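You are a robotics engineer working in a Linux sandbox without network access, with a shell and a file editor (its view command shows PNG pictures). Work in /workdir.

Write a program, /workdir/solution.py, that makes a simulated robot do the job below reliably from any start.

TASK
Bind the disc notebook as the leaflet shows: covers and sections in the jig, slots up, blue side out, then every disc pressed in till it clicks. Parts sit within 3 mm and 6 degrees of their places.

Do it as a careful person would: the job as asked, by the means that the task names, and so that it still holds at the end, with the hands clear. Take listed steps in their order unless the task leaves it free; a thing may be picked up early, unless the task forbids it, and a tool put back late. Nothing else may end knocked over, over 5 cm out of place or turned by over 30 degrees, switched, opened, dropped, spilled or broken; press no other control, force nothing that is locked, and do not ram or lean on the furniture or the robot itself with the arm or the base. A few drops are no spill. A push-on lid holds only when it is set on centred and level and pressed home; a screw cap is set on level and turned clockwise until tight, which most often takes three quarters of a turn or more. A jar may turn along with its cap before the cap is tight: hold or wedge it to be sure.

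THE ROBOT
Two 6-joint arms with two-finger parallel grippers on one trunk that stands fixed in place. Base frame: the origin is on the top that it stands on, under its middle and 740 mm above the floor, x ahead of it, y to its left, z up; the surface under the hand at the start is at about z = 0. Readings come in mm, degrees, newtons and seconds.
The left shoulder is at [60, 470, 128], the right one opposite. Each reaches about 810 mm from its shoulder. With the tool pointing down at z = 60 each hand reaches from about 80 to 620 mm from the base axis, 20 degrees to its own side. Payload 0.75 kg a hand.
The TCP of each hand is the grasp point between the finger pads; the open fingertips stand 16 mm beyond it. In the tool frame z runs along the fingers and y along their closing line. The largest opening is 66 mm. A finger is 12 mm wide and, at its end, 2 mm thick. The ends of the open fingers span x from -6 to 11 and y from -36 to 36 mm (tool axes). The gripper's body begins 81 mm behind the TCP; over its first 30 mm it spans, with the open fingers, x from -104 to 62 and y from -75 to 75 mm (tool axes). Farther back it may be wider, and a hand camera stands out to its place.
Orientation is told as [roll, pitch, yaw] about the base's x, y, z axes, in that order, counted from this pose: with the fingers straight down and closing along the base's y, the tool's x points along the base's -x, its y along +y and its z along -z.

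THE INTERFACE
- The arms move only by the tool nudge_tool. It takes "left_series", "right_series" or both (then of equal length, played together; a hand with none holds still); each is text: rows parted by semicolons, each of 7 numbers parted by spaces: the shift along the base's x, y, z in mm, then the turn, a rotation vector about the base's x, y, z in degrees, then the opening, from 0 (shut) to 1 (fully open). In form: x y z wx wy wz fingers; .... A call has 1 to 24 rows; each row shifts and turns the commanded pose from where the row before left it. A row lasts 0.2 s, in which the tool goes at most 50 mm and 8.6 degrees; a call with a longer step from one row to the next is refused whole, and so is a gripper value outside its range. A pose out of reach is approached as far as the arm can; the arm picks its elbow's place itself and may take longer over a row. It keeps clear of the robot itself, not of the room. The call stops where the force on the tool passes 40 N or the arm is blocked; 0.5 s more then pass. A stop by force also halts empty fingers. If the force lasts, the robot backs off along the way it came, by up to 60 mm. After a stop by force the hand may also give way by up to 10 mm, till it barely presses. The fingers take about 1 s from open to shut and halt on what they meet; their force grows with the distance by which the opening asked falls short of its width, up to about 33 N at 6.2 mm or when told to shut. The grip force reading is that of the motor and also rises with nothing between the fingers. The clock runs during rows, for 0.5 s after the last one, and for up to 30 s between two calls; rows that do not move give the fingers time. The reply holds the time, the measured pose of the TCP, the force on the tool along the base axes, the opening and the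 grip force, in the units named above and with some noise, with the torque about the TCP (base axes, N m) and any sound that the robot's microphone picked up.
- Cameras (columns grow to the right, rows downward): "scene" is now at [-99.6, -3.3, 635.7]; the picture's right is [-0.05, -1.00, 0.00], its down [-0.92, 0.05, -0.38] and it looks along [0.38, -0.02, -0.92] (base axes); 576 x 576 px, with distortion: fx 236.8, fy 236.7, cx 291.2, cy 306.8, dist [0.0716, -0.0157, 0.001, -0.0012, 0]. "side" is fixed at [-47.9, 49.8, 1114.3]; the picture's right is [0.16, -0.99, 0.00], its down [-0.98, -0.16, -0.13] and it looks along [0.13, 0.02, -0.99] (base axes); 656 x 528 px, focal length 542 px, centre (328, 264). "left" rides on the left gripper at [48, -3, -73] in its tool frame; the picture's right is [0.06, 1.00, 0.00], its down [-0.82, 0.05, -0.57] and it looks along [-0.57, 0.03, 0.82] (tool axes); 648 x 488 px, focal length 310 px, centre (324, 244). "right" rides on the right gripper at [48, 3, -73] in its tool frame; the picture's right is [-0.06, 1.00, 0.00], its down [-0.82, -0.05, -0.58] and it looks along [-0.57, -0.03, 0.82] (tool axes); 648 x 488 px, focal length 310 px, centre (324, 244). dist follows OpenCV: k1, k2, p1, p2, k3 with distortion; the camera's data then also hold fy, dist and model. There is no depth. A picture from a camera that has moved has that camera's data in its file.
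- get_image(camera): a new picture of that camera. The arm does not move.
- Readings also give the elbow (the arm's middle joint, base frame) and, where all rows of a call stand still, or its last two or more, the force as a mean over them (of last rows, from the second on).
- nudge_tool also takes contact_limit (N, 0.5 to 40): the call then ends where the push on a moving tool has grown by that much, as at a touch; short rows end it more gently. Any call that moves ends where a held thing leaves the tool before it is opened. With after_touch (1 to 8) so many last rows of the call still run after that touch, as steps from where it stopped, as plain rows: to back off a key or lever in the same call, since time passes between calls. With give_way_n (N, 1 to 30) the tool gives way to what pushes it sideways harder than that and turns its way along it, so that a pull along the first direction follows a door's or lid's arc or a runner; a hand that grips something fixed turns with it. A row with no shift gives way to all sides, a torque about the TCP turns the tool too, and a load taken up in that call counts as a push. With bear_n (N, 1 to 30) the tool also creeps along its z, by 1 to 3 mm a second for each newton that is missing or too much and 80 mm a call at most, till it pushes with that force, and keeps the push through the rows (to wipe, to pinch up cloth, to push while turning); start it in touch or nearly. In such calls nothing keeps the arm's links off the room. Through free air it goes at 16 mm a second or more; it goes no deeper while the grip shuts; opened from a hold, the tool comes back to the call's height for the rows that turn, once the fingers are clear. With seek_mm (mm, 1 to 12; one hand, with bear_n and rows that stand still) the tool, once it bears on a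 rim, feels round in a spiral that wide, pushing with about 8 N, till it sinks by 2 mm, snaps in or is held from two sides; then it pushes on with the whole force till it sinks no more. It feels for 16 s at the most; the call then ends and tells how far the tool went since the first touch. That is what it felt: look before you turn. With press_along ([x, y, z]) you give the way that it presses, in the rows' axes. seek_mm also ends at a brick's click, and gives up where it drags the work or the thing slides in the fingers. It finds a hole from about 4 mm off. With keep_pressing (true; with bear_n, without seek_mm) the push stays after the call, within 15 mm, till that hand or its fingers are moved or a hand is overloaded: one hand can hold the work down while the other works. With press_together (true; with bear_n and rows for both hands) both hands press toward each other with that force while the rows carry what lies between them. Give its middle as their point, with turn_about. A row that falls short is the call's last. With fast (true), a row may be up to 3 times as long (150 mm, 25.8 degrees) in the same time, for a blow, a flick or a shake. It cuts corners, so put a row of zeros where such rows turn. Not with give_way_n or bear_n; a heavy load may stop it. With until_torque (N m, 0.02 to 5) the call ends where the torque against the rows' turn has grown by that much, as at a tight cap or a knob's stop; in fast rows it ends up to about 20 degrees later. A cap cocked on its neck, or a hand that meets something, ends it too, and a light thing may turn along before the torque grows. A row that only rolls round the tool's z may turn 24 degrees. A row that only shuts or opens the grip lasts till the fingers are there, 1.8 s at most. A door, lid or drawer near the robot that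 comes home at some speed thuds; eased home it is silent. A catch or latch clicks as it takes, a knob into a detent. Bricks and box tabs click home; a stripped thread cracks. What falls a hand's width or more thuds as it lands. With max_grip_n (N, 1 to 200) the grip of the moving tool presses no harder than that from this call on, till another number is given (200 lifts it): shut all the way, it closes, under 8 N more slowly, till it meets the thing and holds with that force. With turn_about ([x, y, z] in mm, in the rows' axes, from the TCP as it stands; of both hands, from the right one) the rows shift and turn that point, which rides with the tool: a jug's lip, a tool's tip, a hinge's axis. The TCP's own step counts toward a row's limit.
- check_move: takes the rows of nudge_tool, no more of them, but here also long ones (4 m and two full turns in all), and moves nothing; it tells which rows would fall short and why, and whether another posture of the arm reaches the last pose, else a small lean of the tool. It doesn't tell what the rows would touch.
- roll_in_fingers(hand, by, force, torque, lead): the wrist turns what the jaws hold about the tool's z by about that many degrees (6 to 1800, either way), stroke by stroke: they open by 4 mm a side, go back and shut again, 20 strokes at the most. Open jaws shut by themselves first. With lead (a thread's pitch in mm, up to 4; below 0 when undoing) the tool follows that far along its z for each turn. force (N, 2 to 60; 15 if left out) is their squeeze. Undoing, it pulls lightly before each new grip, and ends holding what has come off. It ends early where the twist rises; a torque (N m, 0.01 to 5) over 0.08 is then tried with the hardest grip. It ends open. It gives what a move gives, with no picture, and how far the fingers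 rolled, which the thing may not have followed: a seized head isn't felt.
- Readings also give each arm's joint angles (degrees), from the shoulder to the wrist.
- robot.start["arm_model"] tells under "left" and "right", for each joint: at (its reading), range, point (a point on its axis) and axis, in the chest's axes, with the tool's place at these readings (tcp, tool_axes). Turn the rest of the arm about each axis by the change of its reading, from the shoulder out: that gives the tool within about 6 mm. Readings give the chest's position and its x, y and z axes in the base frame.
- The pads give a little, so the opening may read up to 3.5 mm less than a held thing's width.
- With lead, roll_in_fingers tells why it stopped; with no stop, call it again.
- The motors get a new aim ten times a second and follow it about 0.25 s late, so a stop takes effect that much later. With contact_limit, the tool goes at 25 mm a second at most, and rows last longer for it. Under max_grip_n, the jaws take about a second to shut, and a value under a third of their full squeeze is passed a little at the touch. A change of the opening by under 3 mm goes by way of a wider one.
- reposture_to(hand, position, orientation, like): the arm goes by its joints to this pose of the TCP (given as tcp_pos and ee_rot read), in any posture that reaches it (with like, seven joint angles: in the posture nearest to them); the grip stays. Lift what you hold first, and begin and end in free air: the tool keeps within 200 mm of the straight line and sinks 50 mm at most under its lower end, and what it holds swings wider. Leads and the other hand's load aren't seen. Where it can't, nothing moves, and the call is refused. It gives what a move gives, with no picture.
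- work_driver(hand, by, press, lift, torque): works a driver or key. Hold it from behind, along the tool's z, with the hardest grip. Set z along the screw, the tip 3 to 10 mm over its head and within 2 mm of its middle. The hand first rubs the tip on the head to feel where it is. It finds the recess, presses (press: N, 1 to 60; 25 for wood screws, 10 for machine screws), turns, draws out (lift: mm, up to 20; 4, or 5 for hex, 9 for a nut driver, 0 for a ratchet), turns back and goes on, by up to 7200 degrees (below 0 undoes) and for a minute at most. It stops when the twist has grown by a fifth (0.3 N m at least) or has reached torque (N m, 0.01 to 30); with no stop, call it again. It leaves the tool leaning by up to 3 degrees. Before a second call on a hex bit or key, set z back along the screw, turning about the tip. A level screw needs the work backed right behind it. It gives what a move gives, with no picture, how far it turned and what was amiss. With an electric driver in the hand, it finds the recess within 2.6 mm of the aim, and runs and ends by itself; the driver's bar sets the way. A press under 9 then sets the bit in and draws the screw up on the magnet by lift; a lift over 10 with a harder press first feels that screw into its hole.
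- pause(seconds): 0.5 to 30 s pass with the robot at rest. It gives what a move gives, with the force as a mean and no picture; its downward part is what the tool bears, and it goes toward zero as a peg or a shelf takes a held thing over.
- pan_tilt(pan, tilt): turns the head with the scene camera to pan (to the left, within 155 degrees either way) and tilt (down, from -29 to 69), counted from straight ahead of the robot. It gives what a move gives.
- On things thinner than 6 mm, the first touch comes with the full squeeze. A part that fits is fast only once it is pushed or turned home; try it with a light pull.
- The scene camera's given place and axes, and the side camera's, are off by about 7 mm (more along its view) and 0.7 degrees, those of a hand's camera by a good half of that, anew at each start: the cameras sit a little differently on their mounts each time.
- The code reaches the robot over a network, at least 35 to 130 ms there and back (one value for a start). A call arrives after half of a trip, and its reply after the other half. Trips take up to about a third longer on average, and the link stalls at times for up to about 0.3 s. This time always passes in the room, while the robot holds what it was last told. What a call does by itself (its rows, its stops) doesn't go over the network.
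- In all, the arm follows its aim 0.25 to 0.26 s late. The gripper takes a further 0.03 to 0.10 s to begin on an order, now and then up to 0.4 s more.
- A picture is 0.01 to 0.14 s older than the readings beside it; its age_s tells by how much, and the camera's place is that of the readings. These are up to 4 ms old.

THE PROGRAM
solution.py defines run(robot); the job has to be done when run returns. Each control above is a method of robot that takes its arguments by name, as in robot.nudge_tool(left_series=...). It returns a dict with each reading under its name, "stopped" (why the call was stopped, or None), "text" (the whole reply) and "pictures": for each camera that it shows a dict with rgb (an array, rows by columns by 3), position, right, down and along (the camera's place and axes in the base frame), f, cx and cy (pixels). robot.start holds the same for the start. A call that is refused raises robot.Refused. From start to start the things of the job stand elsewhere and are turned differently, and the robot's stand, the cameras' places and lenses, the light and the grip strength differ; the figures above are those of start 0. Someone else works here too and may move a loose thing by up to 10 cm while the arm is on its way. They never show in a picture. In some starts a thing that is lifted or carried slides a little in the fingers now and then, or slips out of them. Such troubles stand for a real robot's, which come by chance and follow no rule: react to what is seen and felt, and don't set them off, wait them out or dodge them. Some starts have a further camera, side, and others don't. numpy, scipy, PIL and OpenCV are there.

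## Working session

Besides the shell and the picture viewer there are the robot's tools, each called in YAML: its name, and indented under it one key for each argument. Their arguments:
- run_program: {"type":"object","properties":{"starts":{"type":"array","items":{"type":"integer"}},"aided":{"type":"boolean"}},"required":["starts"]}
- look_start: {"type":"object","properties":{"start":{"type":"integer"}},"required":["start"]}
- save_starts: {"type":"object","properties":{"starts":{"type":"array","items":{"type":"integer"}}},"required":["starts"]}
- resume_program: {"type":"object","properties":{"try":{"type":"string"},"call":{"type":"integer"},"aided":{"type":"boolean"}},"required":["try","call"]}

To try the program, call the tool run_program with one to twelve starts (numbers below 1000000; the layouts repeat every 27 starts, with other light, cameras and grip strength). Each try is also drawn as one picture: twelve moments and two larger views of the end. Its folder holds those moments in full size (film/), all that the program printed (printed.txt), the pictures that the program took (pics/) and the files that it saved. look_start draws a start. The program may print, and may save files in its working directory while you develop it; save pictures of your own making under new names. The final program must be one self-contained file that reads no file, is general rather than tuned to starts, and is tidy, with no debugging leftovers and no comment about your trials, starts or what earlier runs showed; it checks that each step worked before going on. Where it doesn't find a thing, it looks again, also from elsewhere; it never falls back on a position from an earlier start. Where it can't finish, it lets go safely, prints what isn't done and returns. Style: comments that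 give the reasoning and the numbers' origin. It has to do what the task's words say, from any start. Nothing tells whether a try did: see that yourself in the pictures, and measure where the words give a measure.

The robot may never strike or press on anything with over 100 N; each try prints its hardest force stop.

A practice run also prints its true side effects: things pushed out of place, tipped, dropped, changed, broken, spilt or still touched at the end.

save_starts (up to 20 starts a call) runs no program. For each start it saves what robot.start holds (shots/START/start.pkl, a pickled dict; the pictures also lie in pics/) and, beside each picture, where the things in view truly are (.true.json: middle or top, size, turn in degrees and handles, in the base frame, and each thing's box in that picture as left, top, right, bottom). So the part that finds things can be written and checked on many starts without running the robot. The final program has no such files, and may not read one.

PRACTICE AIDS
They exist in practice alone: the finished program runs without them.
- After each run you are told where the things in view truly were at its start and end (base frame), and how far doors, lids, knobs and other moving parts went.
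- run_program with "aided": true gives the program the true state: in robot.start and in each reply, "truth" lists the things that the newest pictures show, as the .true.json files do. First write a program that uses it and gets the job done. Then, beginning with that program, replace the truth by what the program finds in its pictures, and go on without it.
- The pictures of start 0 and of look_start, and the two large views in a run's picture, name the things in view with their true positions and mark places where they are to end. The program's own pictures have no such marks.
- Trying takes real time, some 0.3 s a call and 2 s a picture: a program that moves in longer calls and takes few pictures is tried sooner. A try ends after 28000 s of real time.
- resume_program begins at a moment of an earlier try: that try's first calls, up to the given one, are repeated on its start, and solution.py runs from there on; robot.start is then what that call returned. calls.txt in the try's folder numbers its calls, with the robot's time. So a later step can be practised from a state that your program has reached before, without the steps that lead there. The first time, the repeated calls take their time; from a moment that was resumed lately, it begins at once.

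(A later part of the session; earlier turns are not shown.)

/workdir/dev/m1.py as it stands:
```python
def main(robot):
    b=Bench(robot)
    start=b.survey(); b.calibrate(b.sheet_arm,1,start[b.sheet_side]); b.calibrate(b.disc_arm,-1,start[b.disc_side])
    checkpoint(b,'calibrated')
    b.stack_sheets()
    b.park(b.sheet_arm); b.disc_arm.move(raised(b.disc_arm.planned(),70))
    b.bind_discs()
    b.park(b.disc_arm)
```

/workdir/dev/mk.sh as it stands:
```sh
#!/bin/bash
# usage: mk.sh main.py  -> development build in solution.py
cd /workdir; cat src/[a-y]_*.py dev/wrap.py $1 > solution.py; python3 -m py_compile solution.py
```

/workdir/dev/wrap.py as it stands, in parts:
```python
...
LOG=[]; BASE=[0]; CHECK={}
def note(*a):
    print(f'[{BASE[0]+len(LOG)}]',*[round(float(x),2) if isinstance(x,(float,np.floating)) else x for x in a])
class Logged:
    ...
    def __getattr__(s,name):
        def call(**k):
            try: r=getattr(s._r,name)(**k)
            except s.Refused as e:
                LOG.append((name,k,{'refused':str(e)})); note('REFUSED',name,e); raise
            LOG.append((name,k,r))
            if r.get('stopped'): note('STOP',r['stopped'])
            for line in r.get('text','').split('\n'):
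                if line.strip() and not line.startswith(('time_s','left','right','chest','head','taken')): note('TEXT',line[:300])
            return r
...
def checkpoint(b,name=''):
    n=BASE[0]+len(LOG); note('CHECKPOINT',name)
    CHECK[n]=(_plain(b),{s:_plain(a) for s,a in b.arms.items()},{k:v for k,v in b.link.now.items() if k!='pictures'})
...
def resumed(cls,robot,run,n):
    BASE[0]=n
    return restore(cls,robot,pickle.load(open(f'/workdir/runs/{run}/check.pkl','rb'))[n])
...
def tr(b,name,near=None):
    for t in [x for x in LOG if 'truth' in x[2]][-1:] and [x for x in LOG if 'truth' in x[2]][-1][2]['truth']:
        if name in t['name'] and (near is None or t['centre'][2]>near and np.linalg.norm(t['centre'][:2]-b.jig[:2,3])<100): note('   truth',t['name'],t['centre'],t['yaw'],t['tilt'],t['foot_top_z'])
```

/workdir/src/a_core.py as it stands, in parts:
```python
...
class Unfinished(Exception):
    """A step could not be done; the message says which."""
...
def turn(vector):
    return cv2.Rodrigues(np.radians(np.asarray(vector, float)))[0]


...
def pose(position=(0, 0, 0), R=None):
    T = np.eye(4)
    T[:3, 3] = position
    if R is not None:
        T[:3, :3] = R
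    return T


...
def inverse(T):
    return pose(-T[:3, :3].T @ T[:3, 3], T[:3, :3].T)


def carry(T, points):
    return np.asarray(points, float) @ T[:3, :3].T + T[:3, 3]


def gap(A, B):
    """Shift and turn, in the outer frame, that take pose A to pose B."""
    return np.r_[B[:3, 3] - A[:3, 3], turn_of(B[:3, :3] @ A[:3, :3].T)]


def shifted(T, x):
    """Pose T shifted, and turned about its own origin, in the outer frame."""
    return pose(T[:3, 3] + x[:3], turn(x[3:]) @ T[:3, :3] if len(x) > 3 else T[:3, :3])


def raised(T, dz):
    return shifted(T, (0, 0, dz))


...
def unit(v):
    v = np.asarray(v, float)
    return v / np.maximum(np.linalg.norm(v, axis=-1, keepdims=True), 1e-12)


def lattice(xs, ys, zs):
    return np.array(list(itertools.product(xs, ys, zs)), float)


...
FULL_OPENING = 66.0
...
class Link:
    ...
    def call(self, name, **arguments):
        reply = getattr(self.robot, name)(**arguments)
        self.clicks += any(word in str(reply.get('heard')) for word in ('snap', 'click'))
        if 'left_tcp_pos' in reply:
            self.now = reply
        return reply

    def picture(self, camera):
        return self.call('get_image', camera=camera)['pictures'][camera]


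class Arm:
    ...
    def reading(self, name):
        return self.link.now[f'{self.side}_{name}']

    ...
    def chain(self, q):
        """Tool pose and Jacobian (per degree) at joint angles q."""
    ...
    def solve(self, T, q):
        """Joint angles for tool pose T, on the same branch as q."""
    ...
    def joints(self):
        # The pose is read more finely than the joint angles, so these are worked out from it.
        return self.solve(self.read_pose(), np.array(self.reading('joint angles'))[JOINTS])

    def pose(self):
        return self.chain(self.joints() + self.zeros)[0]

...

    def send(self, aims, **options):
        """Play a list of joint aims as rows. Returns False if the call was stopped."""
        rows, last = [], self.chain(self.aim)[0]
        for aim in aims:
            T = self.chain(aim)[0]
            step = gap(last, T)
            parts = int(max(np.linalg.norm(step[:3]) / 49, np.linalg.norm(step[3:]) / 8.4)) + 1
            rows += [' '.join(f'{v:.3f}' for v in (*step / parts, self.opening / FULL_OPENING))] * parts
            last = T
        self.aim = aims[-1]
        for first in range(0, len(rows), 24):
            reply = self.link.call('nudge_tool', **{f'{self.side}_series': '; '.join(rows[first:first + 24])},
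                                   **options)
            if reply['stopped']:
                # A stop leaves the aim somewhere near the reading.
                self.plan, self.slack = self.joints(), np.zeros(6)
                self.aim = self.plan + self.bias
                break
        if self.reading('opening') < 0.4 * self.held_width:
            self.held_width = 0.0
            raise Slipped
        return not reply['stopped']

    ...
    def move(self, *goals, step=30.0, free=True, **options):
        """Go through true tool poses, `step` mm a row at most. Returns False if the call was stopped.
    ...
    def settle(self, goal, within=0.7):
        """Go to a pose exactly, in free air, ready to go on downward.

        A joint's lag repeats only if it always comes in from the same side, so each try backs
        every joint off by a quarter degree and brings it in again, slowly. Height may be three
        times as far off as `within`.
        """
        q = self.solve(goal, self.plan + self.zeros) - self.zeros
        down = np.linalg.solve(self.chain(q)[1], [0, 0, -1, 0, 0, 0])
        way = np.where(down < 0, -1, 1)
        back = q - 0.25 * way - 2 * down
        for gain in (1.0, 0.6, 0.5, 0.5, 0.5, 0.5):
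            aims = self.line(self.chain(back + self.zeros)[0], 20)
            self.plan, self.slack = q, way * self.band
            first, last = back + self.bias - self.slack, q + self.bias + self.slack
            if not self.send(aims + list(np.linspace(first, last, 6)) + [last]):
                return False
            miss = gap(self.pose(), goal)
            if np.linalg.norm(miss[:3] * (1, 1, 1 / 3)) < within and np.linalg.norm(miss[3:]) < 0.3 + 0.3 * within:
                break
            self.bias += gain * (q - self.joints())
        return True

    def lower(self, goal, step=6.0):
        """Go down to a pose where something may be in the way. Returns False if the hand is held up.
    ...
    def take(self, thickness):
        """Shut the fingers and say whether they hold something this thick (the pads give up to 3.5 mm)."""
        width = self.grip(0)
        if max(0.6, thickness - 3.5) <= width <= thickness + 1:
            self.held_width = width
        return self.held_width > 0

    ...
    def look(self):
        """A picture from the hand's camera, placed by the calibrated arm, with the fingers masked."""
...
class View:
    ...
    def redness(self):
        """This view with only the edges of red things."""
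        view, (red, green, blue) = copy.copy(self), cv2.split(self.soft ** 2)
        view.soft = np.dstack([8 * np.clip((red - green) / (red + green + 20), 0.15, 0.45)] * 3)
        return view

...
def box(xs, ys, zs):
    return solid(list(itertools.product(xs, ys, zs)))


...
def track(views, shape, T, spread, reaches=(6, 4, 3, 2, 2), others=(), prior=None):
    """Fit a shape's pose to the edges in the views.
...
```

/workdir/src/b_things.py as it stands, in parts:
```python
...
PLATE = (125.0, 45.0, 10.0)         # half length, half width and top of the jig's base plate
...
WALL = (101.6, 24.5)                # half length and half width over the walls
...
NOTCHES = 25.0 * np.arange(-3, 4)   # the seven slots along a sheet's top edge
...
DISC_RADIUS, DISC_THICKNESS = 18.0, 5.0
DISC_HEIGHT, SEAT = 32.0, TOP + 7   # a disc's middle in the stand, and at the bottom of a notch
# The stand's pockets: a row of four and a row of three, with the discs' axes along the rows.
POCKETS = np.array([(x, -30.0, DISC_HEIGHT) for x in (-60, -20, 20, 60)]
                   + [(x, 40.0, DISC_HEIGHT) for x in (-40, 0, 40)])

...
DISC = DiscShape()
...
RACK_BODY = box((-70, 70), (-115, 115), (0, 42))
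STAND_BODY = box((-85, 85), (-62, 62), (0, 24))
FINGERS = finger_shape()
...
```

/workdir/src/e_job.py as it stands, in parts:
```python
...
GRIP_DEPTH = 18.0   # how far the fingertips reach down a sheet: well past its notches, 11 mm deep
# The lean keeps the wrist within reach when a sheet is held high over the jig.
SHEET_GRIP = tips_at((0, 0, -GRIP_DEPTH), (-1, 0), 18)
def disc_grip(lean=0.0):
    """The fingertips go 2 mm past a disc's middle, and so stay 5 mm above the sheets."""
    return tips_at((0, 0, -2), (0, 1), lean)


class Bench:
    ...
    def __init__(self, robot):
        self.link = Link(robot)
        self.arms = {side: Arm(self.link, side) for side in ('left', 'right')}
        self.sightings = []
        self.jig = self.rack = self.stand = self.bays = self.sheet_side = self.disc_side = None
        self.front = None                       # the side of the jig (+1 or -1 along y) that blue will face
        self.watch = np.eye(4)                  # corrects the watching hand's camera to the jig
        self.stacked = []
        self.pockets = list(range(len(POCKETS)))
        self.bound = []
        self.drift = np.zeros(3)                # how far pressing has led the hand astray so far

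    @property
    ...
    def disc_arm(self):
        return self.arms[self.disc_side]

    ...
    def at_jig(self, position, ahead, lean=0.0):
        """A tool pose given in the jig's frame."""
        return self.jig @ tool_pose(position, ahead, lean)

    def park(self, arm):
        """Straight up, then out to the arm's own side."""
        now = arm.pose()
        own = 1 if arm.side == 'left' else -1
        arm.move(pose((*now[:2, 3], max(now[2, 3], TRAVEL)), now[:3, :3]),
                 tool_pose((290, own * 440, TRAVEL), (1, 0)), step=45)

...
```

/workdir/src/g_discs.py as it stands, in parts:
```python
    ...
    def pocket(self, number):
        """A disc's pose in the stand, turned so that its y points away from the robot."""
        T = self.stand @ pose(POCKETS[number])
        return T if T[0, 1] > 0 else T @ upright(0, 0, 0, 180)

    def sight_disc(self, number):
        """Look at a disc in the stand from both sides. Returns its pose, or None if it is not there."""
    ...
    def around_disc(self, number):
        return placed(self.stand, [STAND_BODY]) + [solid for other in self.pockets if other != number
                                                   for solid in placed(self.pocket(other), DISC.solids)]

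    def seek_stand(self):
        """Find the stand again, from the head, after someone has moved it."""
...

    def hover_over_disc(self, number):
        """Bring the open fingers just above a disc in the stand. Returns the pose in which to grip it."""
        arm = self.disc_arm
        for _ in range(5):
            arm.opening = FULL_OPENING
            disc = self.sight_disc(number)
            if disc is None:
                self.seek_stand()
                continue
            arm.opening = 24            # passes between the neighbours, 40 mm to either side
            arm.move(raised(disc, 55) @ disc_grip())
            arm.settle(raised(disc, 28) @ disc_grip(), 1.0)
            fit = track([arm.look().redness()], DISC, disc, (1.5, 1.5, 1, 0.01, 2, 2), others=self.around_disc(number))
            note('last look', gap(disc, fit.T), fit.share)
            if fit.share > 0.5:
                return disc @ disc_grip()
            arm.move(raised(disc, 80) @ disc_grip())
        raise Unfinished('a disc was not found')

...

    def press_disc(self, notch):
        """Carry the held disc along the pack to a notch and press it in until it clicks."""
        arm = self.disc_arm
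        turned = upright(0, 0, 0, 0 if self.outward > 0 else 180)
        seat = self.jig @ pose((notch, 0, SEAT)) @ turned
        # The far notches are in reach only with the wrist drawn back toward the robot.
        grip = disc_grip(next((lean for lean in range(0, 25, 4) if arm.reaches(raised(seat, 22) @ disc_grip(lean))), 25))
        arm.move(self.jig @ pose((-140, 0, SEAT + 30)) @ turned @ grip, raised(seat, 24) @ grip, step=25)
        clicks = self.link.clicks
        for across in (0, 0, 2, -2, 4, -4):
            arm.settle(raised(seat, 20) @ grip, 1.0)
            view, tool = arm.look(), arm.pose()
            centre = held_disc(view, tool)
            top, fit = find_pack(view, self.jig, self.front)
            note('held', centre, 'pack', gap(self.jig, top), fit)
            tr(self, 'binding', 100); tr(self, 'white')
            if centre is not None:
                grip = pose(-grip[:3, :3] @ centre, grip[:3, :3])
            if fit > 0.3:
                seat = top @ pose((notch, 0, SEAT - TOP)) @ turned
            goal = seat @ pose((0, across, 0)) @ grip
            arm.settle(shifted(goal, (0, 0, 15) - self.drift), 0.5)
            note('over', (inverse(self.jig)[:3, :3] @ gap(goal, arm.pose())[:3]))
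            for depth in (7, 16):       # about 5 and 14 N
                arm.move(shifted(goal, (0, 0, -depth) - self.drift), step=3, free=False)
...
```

```bash
cd /workdir && python3 - <<'EOF'
import re
def sub(f,a,b,n=1):
    s=open(f).read(); assert s.count(a)>=1,(f,a); open(f,'w').write(s.replace(a,b) if n==0 else s.replace(a,b,n))
sub('src/b_things.py',"""POCKETS = np.array([(x, -30.0, DISC_HEIGHT) for x in (-60, -20, 20, 60)]
                   + [(x, 40.0, DISC_HEIGHT) for x in (-40, 0, 40)])""","""POCKETS = np.array([(x, -35.0, DISC_HEIGHT) for x in (-60, -20, 20, 60)]
                   + [(x, 35.0, DISC_HEIGHT) for x in (-40, 0, 40)])
STAND = (85.0, 62.0, 22.0)          # half length, half width and top of the stand""")
sub('src/b_things.py',"STAND_BODY = box((-85, 85), (-62, 62), (0, 24))","STAND_BODY = box((-STAND[0], STAND[0]), (-STAND[1], STAND[1]), (0, STAND[2] + 2))")
sub('src/a_core.py','''    def send(self, aims, **options):''','''    def rows(self, steps):
        text = '; '.join(' '.join(f'{v:.3f}' for v in (*step, self.opening / FULL_OPENING)) for step in steps)
        return {f'{self.side}_series': text}

    def clears(self, T):
        """Whether the robot would let the hand go to a pose: it silently stops short of its own body."""
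        aim = self.solve(T, self.plan + self.zeros) - self.zeros + self.bias
        step = gap(self.chain(self.aim)[0], self.chain(aim)[0])
        return 'fall short' not in self.link.call('check_move', **self.rows([step]))['text']

    def send(self, aims, **options):''')
sub('src/a_core.py','''        rows, last = [], self.chain(self.aim)[0]''','''        steps, last = [], self.chain(self.aim)[0]''')
sub('src/a_core.py','''            rows += [' '.join(f'{v:.3f}' for v in (*step / parts, self.opening / FULL_OPENING))] * parts
''','''            steps += [step / parts] * parts
''')
sub('src/a_core.py','''        for first in range(0, len(rows), 24):
            reply = self.link.call('nudge_tool', **{f'{self.side}_series': '; '.join(rows[first:first + 24])},
                                   **options)
''','''        for first in range(0, len(steps), 24):
            reply = self.link.call('nudge_tool', **self.rows(steps[first:first + 24]), **options)
''')
sub('src/a_core.py','''                break
            self.bias += gain * (q - self.joints())
        return True
''','''                break
            if gain < 1 and np.linalg.norm(miss[:3]) > 8:
                return False        # something holds the hand back; that is no sag
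            self.bias += gain * (q - self.joints())
        return True
''')
s=open('src/g_discs.py').read()
a=s.index('    def hover_over_disc'); b=s.index('    def press_disc')
s=s[:a]+'''    def room(self, places):
        """How far things stand from the axis of the disc arm's base."""
        return np.linalg.norm(places[..., :2] - self.disc_arm.points[0, :2], axis=-1)

    def grip_for(self, disc):
        """The most upright grip on a disc in the stand that keeps the hand off the arm's base, or None.

        Leaning about the disc's axis is free; sideways, its pocket lets it tip by about 20 degrees.
        """
        arm = self.disc_arm
        away = unit((disc[:3, 3] - arm.points[0]) * (1, 1, 0))
        along, across, _ = away @ disc[:3, :3]
        pivot = pose((0, 0, STAND[2] - 3 - DISC_HEIGHT))
        for angle in FORCE or (0, 7, 12, 16, 20):
            grip = disc @ pivot @ pose(R=turn((0, angle * np.sign(along), 0))) @ inverse(pivot)
            grip = grip @ disc_grip(np.clip(-3 * angle * across, -30, 30))
            if arm.clears(shifted(grip, 4 * (-away - (0, 0, 1)))):
                note('grip angle', angle, self.room(disc[:3, 3]))
                return grip
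        return None

    def hover_over_disc(self, number):
        """Bring the open fingers just above a disc in the stand. Returns the pose in which to grip it."""
        arm = self.disc_arm
        for _ in range(5):
            arm.opening = FULL_OPENING
            disc = self.sight_disc(number)
            if disc is None:
                self.seek_stand()
                continue
            grip = self.grip_for(disc)
            if grip is None:
                raise Unfinished("a disc stands too near the arm's base")
            # This passes between the neighbours, 40 mm to either side, and a tipped hand still clears the disc.
            arm.opening = 24 + 24 * abs(grip[2, 1])
            arm.move(raised(grip, 55))
            arm.settle(raised(grip, 28), 1.0)
            fit = track([arm.look().redness()], DISC, disc, (1.5, 1.5, 1, 0.01, 2, 2), others=self.around_disc(number))
            note('last look', gap(disc, fit.T), fit.share)
            if fit.share > 0.5:
                return grip
            arm.move(raised(grip, 80))
        raise Unfinished('a disc was not found')

    def slide_needed(self):
        """The shift of the stand that gives the hand room at every disc left, short of the jig."""
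        discs = carry(self.stand, POCKETS[self.pockets])
        if len(discs) == 0:
            return -self.slid * max(0.0, 1 - 25 / max(np.linalg.norm(self.slid), 1))
        if self.room(discs).min() > ROOMY - 10:
            return np.zeros(3)
        shifts = lattice(np.arange(-30, 91, 3), np.arange(-90, 91, 3), [0])
        rim = carry(self.stand, np.r_[lattice(np.linspace(-1, 1, 15), (-1, 1), [0]),
                                      lattice((-1, 1), np.linspace(-1, 1, 11), [0])] * STAND)
        off_jig = (np.abs(carry(inverse(self.jig), rim + shifts[:, None])[..., :2]) - PLATE[:2]).max(2).min(1)
        lack = np.maximum(ROOMY - self.room(discs + shifts[:, None]).min(1), 0)
        return shifts[np.argmin(np.linalg.norm(shifts, axis=1) + 2.5 * lack + 10 * np.maximum(6 - off_jig, 0))]

    def take_disc(self):
        """Lift a disc out of the stand; while still in its pocket, it is a handle to slide the stand by."""
        arm = self.disc_arm
        for _ in range(3):
            # From the far end, which leaves room to tip the hand; the farthest stays to slide the stand back.
            order = sorted(self.pockets, key=lambda number: -self.room(self.pocket(number)[:3, 3]))
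            number = order[min(1, len(order) - 1)]
            grip = self.hover_over_disc(number)
            if arm.lower(grip, step=8) and arm.take(DISC_THICKNESS):
                note('taken', gap(grip, arm.pose()), arm.held_width)
                tr(self, 'stand')
                self.pockets.remove(number)
                slide = self.slide_needed()
                if np.linalg.norm(slide) > 4:
                    grip, self.stand, self.slid = shifted(grip, slide), shifted(self.stand, slide), self.slid + slide
                    arm.move(grip, step=5, free=False)
                    note('slid', slide, gap(grip, arm.pose()), arm.reading('contact_force'))
                out = grip @ pose((0, 0, -14))
                return arm.move(out, raised(out, 20), raised(out, SEAT + 20 - DISC_HEIGHT), step=20)
            note('missed', arm.reading('opening'))
            arm.grip(24)
            arm.move(raised(grip, 80))
        raise Unfinished('a disc could not be gripped')

'''+s[b:]
open('src/g_discs.py','w').write(s)
sub('src/e_job.py',"""        self.bound = []
""","""        self.bound = []
        self.slid = np.zeros(3)                 # how far the hand has slid the stand
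""")
sub('src/e_job.py',"""# The lean keeps the wrist""","""ROOMY = 168.0       # from this far off the base's axis the hand fits over a disc with little or no tilt
FORCE = None
# The lean keeps the wrist""")
EOF
cat > dev/m2.py <<'EOF'
def main(robot):
    global FORCE
    b=resumed(Bench,robot,'013_start0',315); b.slid=np.zeros(3)
    b.stand=b.stand@pose((0,5,0))
    for notch,FORCE in zip(NOTCHES[::-1][3:],((20,),None,None,None)):
        b.take_disc()
        b.link.picture('side'); tr(b,'stand'); tr(b,'binding')
        b.press_disc(notch)
        b.disc_arm.move(b.at_jig((-140, 0, SEAT + 50), (0, b.outward)), step=35)
        checkpoint(b,'disc')
    b.park(b.disc_arm)
EOF
dev/mk.sh dev/m2.py
```

```text
(no output)
```

resume_program:
  try: "013_start0"
  call: 315
  aided: true

```text
start 0: the program ran to its end; ended at 731 s after 103 calls; force stops 0; side effects: none; picture: runs/018_start0/film.png
truly, at the start (base frame, mm): black back cover middle [48.0, 201.0, 62.0], turned -86.0 degrees; yellow leaf section middle [94.0, 204.0, 62.0], turned -86.0 degrees; white leaf section middle [184.0, 210.0, 62.0], turned -86.0 degrees; pink leaf section middle [4.0, 198.0, 62.0], turned -86.0 degrees; blue front cover middle [140.0, 207.0, 62.0], turned -86.0 degrees; binding disc middle [72.0, -222.0, 32.0], turned -111.0 degrees; binding disc middle [58.0, -259.0, 32.0], turned -111.0 degrees; binding disc middle [43.0, -296.0, 32.0], turned -111.0 degrees; binding disc middle [29.0, -334.0, 32.0], turned -111.0 degrees; binding disc middle [130.0, -266.0, 32.0], turned -111.0 degrees; binding disc middle [116.0, -303.0, 32.0], turned -111.0 degrees; binding disc middle [101.0, -340.0, 32.0], turned -111.0 degrees; disc notebook leaflet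 middle [472.0, -106.0, 133.0], turned -105.0 degrees; disc stand middle [82.0, -290.0, 11.0], turned -111.0 degrees; pen pot middle [560.0, 470.0, 49.0], turned -90.0 degrees; left clip middle [539.0, -453.0, 64.0], turned to -0.0 degrees (shut 0.0, open 100.0)
truly, at the end (base frame, mm): black back cover middle [215.0, -50.0, 62.0], turned -90.0 degrees; yellow leaf section middle [211.0, -50.0, 62.0], turned -90.0 degrees; white leaf section middle [205.0, -50.0, 62.0], turned -90.0 degrees; pink leaf section middle [198.0, -50.0, 62.0], turned -90.0 degrees; blue front cover middle [194.0, -50.0, 62.0], turned -90.0 degrees; binding disc middle [205.0, 25.0, 120.0], turned -90.0 degrees; binding disc middle [205.0, 0.0, 120.0], turned -90.0 degrees; binding disc middle [205.0, -25.0, 120.0], turned -90.0 degrees; binding disc middle [205.0, -100.0, 120.0], turned -90.0 degrees; binding disc middle [205.0, -125.0, 120.0], turned -90.0 degrees; binding disc middle [205.0, -50.0, 120.0], turned -90.0 degrees; binding disc middle [205.0, -75.0, 120.0], turned -90.0 degrees; left clip middle [539.0, -453.0, 64.0], turned to -0.0 degrees (shut 0.0, open 100.0); box lid middle [560.0, -550.0, 78.0], turned -78.0 degrees; pen pot middle [560.0, 470.0, 49.0], turned -90.0 degrees; disc stand middle [83.0, -263.0, 11.0], turned -110.0 degrees
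truly, parts that move: left clip turns from 0 (shut) to 100 (open) degrees: -0 at the start, -0 to -0 on the way, -0 at the end
0  -0.25] 0.62
[383]    truth binding disc [205.0, 25.0, 120.0] -90.0 3 [101.0, 139.0]
[383]    truth binding disc [205.0, 0.0, 120.0] -90.0 4 [101.0, 139.0]
[383]    truth binding disc [205.0, -25.0, 120.0] -90.0 4 [101.0, 139.0]
[383]    truth binding disc [206.0, -100.0, 139.0] -90.0 18 [117.0, 162.0]
[383]    truth binding disc [205.0, -50.0, 120.0] -90.0 3 [101.0, 139.0]
[383]    truth binding disc [205.0, -75.0, 120.0] -90.0 7 [100.0, 140.0]
[383]    truth white leaf section [205.0, -50.0, 62.0] -90.0 0 [12.0, 112.0]
[387] over [ 1.70 -0.44 15.64]
[388] TEXT heard: snap
[388] press [-0.43 -0.60 -0.43] [1.3, -3.4, 14.6]
[392] CHECKPOINT disc
[394] stand [  90.46 -260.02] -106.6 0.97
[396] stand [  88.06 -254.22] -110.8 0.99
[396] disc 4 [ 1.21 -1.20 -0.31  3.41 -1.20  3.50] 0.62
[397] TEXT every row is in reach
[397] grip angle 0 251.33
[401] last look [-0.25 -1.37 -0.38  0.50 -0.15 -1.34] 0.79
[404] taken [-0.62 -0.34 -0.60 -0.36  0.06  0.05] 3.7
[404]    truth disc stand [84.0, -258.0, 11.0] -109.0 0 [0.0, 22.0]
[405] slid [-0.00 -8.00 -0.00] [ 0.10  2.48  3.62  0.70 -0.24  0.05] [-0.3, 6.4, -0.4]
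[407]    truth disc stand [83.0, -263.0, 11.0] -110.0 0 [0.0, 22.0]
[407]    truth binding disc [205.0, 25.0, 120.0] -90.0 3 [101.0, 139.0]
[407]    truth binding disc [205.0, 0.0, 120.0] -90.0 4 [101.0, 139.0]
[407]    truth binding disc [205.0, -25.0, 120.0] -90.0 4 [101.0, 139.0]
[407]    truth binding disc [205.0, -100.0, 120.0] -90.0 18 [97.0, 143.0]
[407]    truth binding disc [130.0, -239.0, 157.0] -108.0 13 [136.0, 179.0]
[407]    truth binding disc [205.0, -50.0, 120.0] -90.0 3 [101.0, 139.0]
[407]    truth binding disc [205.0, -75.0, 120.0] -90.0 7 [100.0, 140.0]
[411] held [ 2.93  0.00 13.20] pack [  0.41  -1.85 112.00   0.00   0.00  -0.15] 0.51
[411]    truth binding disc [205.0, 25.0, 120.0] -90.0 3 [101.0, 139.0]
[411]    truth binding disc [205.0, 0.0, 120.0] -90.0 4 [101.0, 139.0]
[411]    truth binding disc [205.0, -25.0, 120.0] -90.0 4 [101.0, 139.0]
[411]    truth binding disc [205.0, -100.0, 120.0] -90.0 18 [97.0, 143.0]
[411]    truth binding disc [205.0, -124.0, 140.0] -90.0 13 [119.0, 162.0]
[411]    truth binding disc [205.0, -50.0, 120.0] -90.0 3 [101.0, 139.0]
[411]    truth binding disc [205.0, -75.0, 120.0] -90.0 7 [100.0, 140.0]
[411]    truth white leaf section [205.0, -50.0, 62.0] -90.0 0 [12.0, 112.0]
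[412] over [ 2.50 -0.29 15.13]
[413] TEXT heard: snap
[413] press [ 2.49 -0.03  0.27] [0.2, 0.0, 16.7]
[417] CHECKPOINT disc
```

```bash
cd /workdir; cat runs/018*/printed.txt | cut -c1-170
```

```text
[317] stand [  88.26 -291.42] -109.9 0.97
[319] stand [  88.26 -291.02] -109.8 0.96
[319] disc 5 [ 0.64 -0.71  0.20 -0.46  0.18 -0.05] 0.64
[320] TEXT every row is in reach
[320] grip angle 20 177.49
[324] last look [ 0.01 -0.71 -0.63 -0.57  0.21 -0.81] 0.65
[327] taken [ 0.24 -0.18 -0.90 -0.08  0.07  0.06] 3.7
[327]    truth disc stand [82.0, -291.0, 11.0] -110.0 0 [0.0, 22.0]
[328] slid [ 0.00 33.00  0.00] [-0.01 -2.02 -0.10 -0.41  0.05  0.14] [-0.5, -7.8, 3.5]
[330]    truth disc stand [85.0, -257.0, 11.0] -109.0 0 [0.0, 22.0]
[330]    truth binding disc [205.0, 25.0, 120.0] -90.0 3 [101.0, 139.0]
[330]    truth binding disc [205.0, 0.0, 120.0] -90.0 4 [101.0, 139.0]
[330]    truth binding disc [205.0, -25.0, 120.0] -90.0 4 [101.0, 139.0]
[330]    truth binding disc [33.0, -303.0, 32.0] -109.0 9 [11.0, 52.0]
[330]    truth binding disc [130.0, -231.0, 32.0] -109.0 13 [10.0, 53.0]
[330]    truth binding disc [119.0, -261.0, 155.0] -110.0 20 [136.0, 174.0]
[330]    truth binding disc [106.0, -307.0, 32.0] -109.0 7 [12.0, 52.0]
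[334] held [ 3.47  0.00 12.34] pack [ -0.15   0.75 112.00   0.00   0.00  -0.12] 0.83
[334]    truth binding disc [205.0, 25.0, 120.0] -90.0 3 [101.0, 139.0]
[334]    truth binding disc [205.0, 0.0, 120.0] -90.0 4 [101.0, 139.0]
[334]    truth binding disc [205.0, -25.0, 120.0] -90.0 4 [101.0, 139.0]
[334]    truth binding disc [205.0, -50.0, 141.0] -90.0 3 [122.0, 160.0]
[334]    truth white leaf section [205.0, -50.0, 62.0] -90.0 0 [12.0, 112.0]
[336] over [ 1.61 -0.92 15.29]
[337] TEXT heard: snap
[337] press [-0.51  0.12  0.72] [0.2, -2.5, 15.5]
[341] CHECKPOINT disc
[343] stand [  89.66 -258.62] -106.7 0.98
[345] stand [  89.66 -256.62] -107.7 0.97
[345] disc 6 [ 1.33 -0.51 -0.73  0.32 -0.10 -0.62] 0.66
[346] TEXT every row is in reach
[346] grip angle 0 172.17
[350] last look [-0.47 -0.32 -0.10  0.58 -0.19 -0.01] 0.71
[353] taken [-0.56 -0.59 -0.81 -0.26  0.08  0.17] 3.7
[353]    truth disc stand [85.0, -257.0, 11.0] -109.0 0 [0.0, 22.0]
[355]    truth disc stand [84.0, -258.0, 11.0] -109.0 0 [0.0, 22.0]
[355]    truth binding disc [205.0, 25.0, 120.0] -90.0 3 [101.0, 139.0]
[355]    truth binding disc [205.0, 0.0, 120.0] -90.0 4 [101.0, 139.0]
[355]    truth binding disc [205.0, -25.0, 120.0] -90.0 4 [101.0, 139.0]
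[355]    truth binding disc [33.0, -304.0, 32.0] -109.0 9 [11.0, 52.0]
[355]    truth binding disc [130.0, -232.0, 32.0] -109.0 13 [10.0, 53.0]
[355]    truth binding disc [205.0, -50.0, 120.0] -90.0 3 [101.0, 139.0]
[355]    truth binding disc [106.0, -306.0, 156.0] -109.0 7 [136.0, 176.0]
[359] held [ 1.46  0.00 14.02] pack [  0.15   0.40 112.00   0.00   0.00  -0.10] 0.66
[359]    truth binding disc [205.0, 25.0, 120.0] -90.0 3 [101.0, 139.0]
[359]    truth binding disc [205.0, 0.0, 120.0] -90.0 4 [101.0, 139.0]
[359]    truth binding disc [205.0, -25.0, 120.0] -90.0 4 [101.0, 139.0]
[359]    truth binding disc [205.0, -50.0, 120.0] -90.0 3 [101.0, 139.0]
[359]    truth binding disc [206.0, -74.0, 140.0] -90.0 7 [120.0, 160.0]
[359]    truth white leaf section [205.0, -50.0, 62.0] -90.0 0 [12.0, 112.0]
[361] over [ 1.81 -0.72 14.61]
[362] TEXT heard: snap
[362] press [-0.21 -0.58 -0.67] [-0.4, -3.2, 15.5]
[366] CHECKPOINT disc
[368] stand [  93.66 -261.22] -111.8 0.97
[370] stand [  92.46 -258.22] -111.5 0.97
[370] disc 3 [ 1.21 -2.44  0.53 -1.10  0.44  2.85] 0.63
[372] TEXT every row is in reach
[372] grip angle 7 167.66
[375] last look [-0.93  0.47 -0.32  0.64 -0.21 -0.57] 0.82
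[378] taken [-0.73 -0.48 -0.09  0.02  0.09  0.22] 3.7
[378]    truth disc stand [84.0, -258.0, 11.0] -109.0 0 [0.0, 22.0]
[380]    truth disc stand [84.0, -258.0, 11.0] -109.0 0 [0.0, 22.0]
[380]    truth binding disc [205.0, 25.0, 120.0] -90.0 3 [101.0, 139.0]
[380]    truth binding disc [205.0, 0.0, 120.0] -90.0 4 [101.0, 139.0]
[380]    truth binding disc [205.0, -25.0, 120.0] -90.0 4 [101.0, 139.0]
[380]    truth binding disc [30.0, -299.0, 155.0] -109.0 12 [134.0, 175.0]
[380]    truth binding disc [130.0, -232.0, 32.0] -109.0 15 [10.0, 54.0]
[380]    truth binding disc [205.0, -50.0, 120.0] -90.0 3 [101.0, 139.0]
[380]    truth binding disc [205.0, -75.0, 120.0] -90.0 7 [100.0, 140.0]
[383] held [ 1.16  0.00 15.84] pack [  0.50   0.50 112.00   0.00   0.00  -0.25] 0.62
[383]    truth binding disc [205.0, 25.0, 120.0] -90.0 3 [101.0, 139.0]
[383]    truth binding disc [205.0, 0.0, 120.0] -90.0 4 [101.0, 139.0]
[383]    truth binding disc [205.0, -25.0, 120.0] -90.0 4 [101.0, 139.0]
[383]    truth binding disc [206.0, -100.0, 139.0] -90.0 18 [117.0, 162.0]
[383]    truth binding disc [205.0, -50.0, 120.0] -90.0 3 [101.0, 139.0]
[383]    truth binding disc [205.0, -75.0, 120.0] -90.0 7 [100.0, 140.0]
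[383]    truth white leaf section [205.0, -50.0, 62.0] -90.0 0 [12.0, 112.0]
[387] over [ 1.70 -0.44 15.64]
[388] TEXT heard: snap
[388] press [-0.43 -0.60 -0.43] [1.3, -3.4, 14.6]
[392] CHECKPOINT disc
[394] stand [  90.46 -260.02] -106.6 0.97
[396] stand [  88.06 -254.22] -110.8 0.99
[396] disc 4 [ 1.21 -1.20 -0.31  3.41 -1.20  3.50] 0.62
[397] TEXT every row is in reach
[397] grip angle 0 251.33
[401] last look [-0.25 -1.37 -0.38  0.50 -0.15 -1.34] 0.79
[404] taken [-0.62 -0.34 -0.60 -0.36  0.06  0.05] 3.7
[404]    truth disc stand [84.0, -258.0, 11.0] -109.0 0 [0.0, 22.0]
[405] slid [-0.00 -8.00 -0.00] [ 0.10  2.48  3.62  0.70 -0.24  0.05] [-0.3, 6.4, -0.4]
[407]    truth disc stand [83.0, -263.0, 11.0] -110.0 0 [0.0, 22.0]
[407]    truth binding disc [205.0, 25.0, 120.0] -90.0 3 [101.0, 139.0]
[407]    truth binding disc [205.0, 0.0, 120.0] -90.0 4 [101.0, 139.0]
[407]    truth binding disc [205.0, -25.0, 120.0] -90.0 4 [101.0, 139.0]
[407]    truth binding disc [205.0, -100.0, 120.0] -90.0 18 [97.0, 143.0]
[407]    truth binding disc [130.0, -239.0, 157.0] -108.0 13 [136.0, 179.0]
[407]    truth binding disc [205.0, -50.0, 120.0] -90.0 3 [101.0, 139.0]
[407]    truth binding disc [205.0, -75.0, 120.0] -90.0 7 [100.0, 140.0]
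[411] held [ 2.93  0.00 13.20] pack [  0.41  -1.85 112.00   0.00   0.00  -0.15] 0.51
[411]    truth binding disc [205.0, 25.0, 120.0] -90.0 3 [101.0, 139.0]
[411]    truth binding disc [205.0, 0.0, 120.0] -90.0 4 [101.0, 139.0]
[411]    truth binding disc [205.0, -25.0, 120.0] -90.0 4 [101.0, 139.0]
[411]    truth binding disc [205.0, -100.0, 120.0] -90.0 18 [97.0, 143.0]
[411]    truth binding disc [205.0, -124.0, 140.0] -90.0 13 [119.0, 162.0]
[411]    truth binding disc [205.0, -50.0, 120.0] -90.0 3 [101.0, 139.0]
[411]    truth binding disc [205.0, -75.0, 120.0] -90.0 7 [100.0, 140.0]
[411]    truth white leaf section [205.0, -50.0, 62.0] -90.0 0 [12.0, 112.0]
[412] over [ 2.50 -0.29 15.13]
[413] TEXT heard: snap
[413] press [ 2.49 -0.03  0.27] [0.2, 0.0, 16.7]
[417] CHECKPOINT disc
```

```bash
cd /workdir && python3 - <<'EOF'
def sub(f,a,b,n=1):
    s=open(f).read(); assert s.count(a)>=1,(f,a); open(f,'w').write(s.replace(a,b) if n==0 else s.replace(a,b,n))
sub('src/g_discs.py',"FORCE or ","")
sub('src/e_job.py',"FORCE = None\n","")
sub('src/g_discs.py',"            tr(self, 'binding', 100); tr(self, 'white')\n","")
sub('src/g_discs.py',"                tr(self, 'stand')\n","")
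sub('dev/wrap.py',"'taken')): note","'taken','every row')): note")
sub('dev/wrap.py',"            LOG.append((name,k,r))\n","            LOG.append((name,k,r)); WALL.append(time.time())\n")
sub('dev/wrap.py',"LOG=[];","LOG=[]; WALL=[time.time()];")
sub('dev/wrap.py',"note('CHECKPOINT',name)","note('CHECKPOINT',name,'wall',int(time.time()-WALL[0]),'sim',b.link.now['time_s'])")
EOF
dev/mk.sh dev/m1.py
```

```text
(no output)
```

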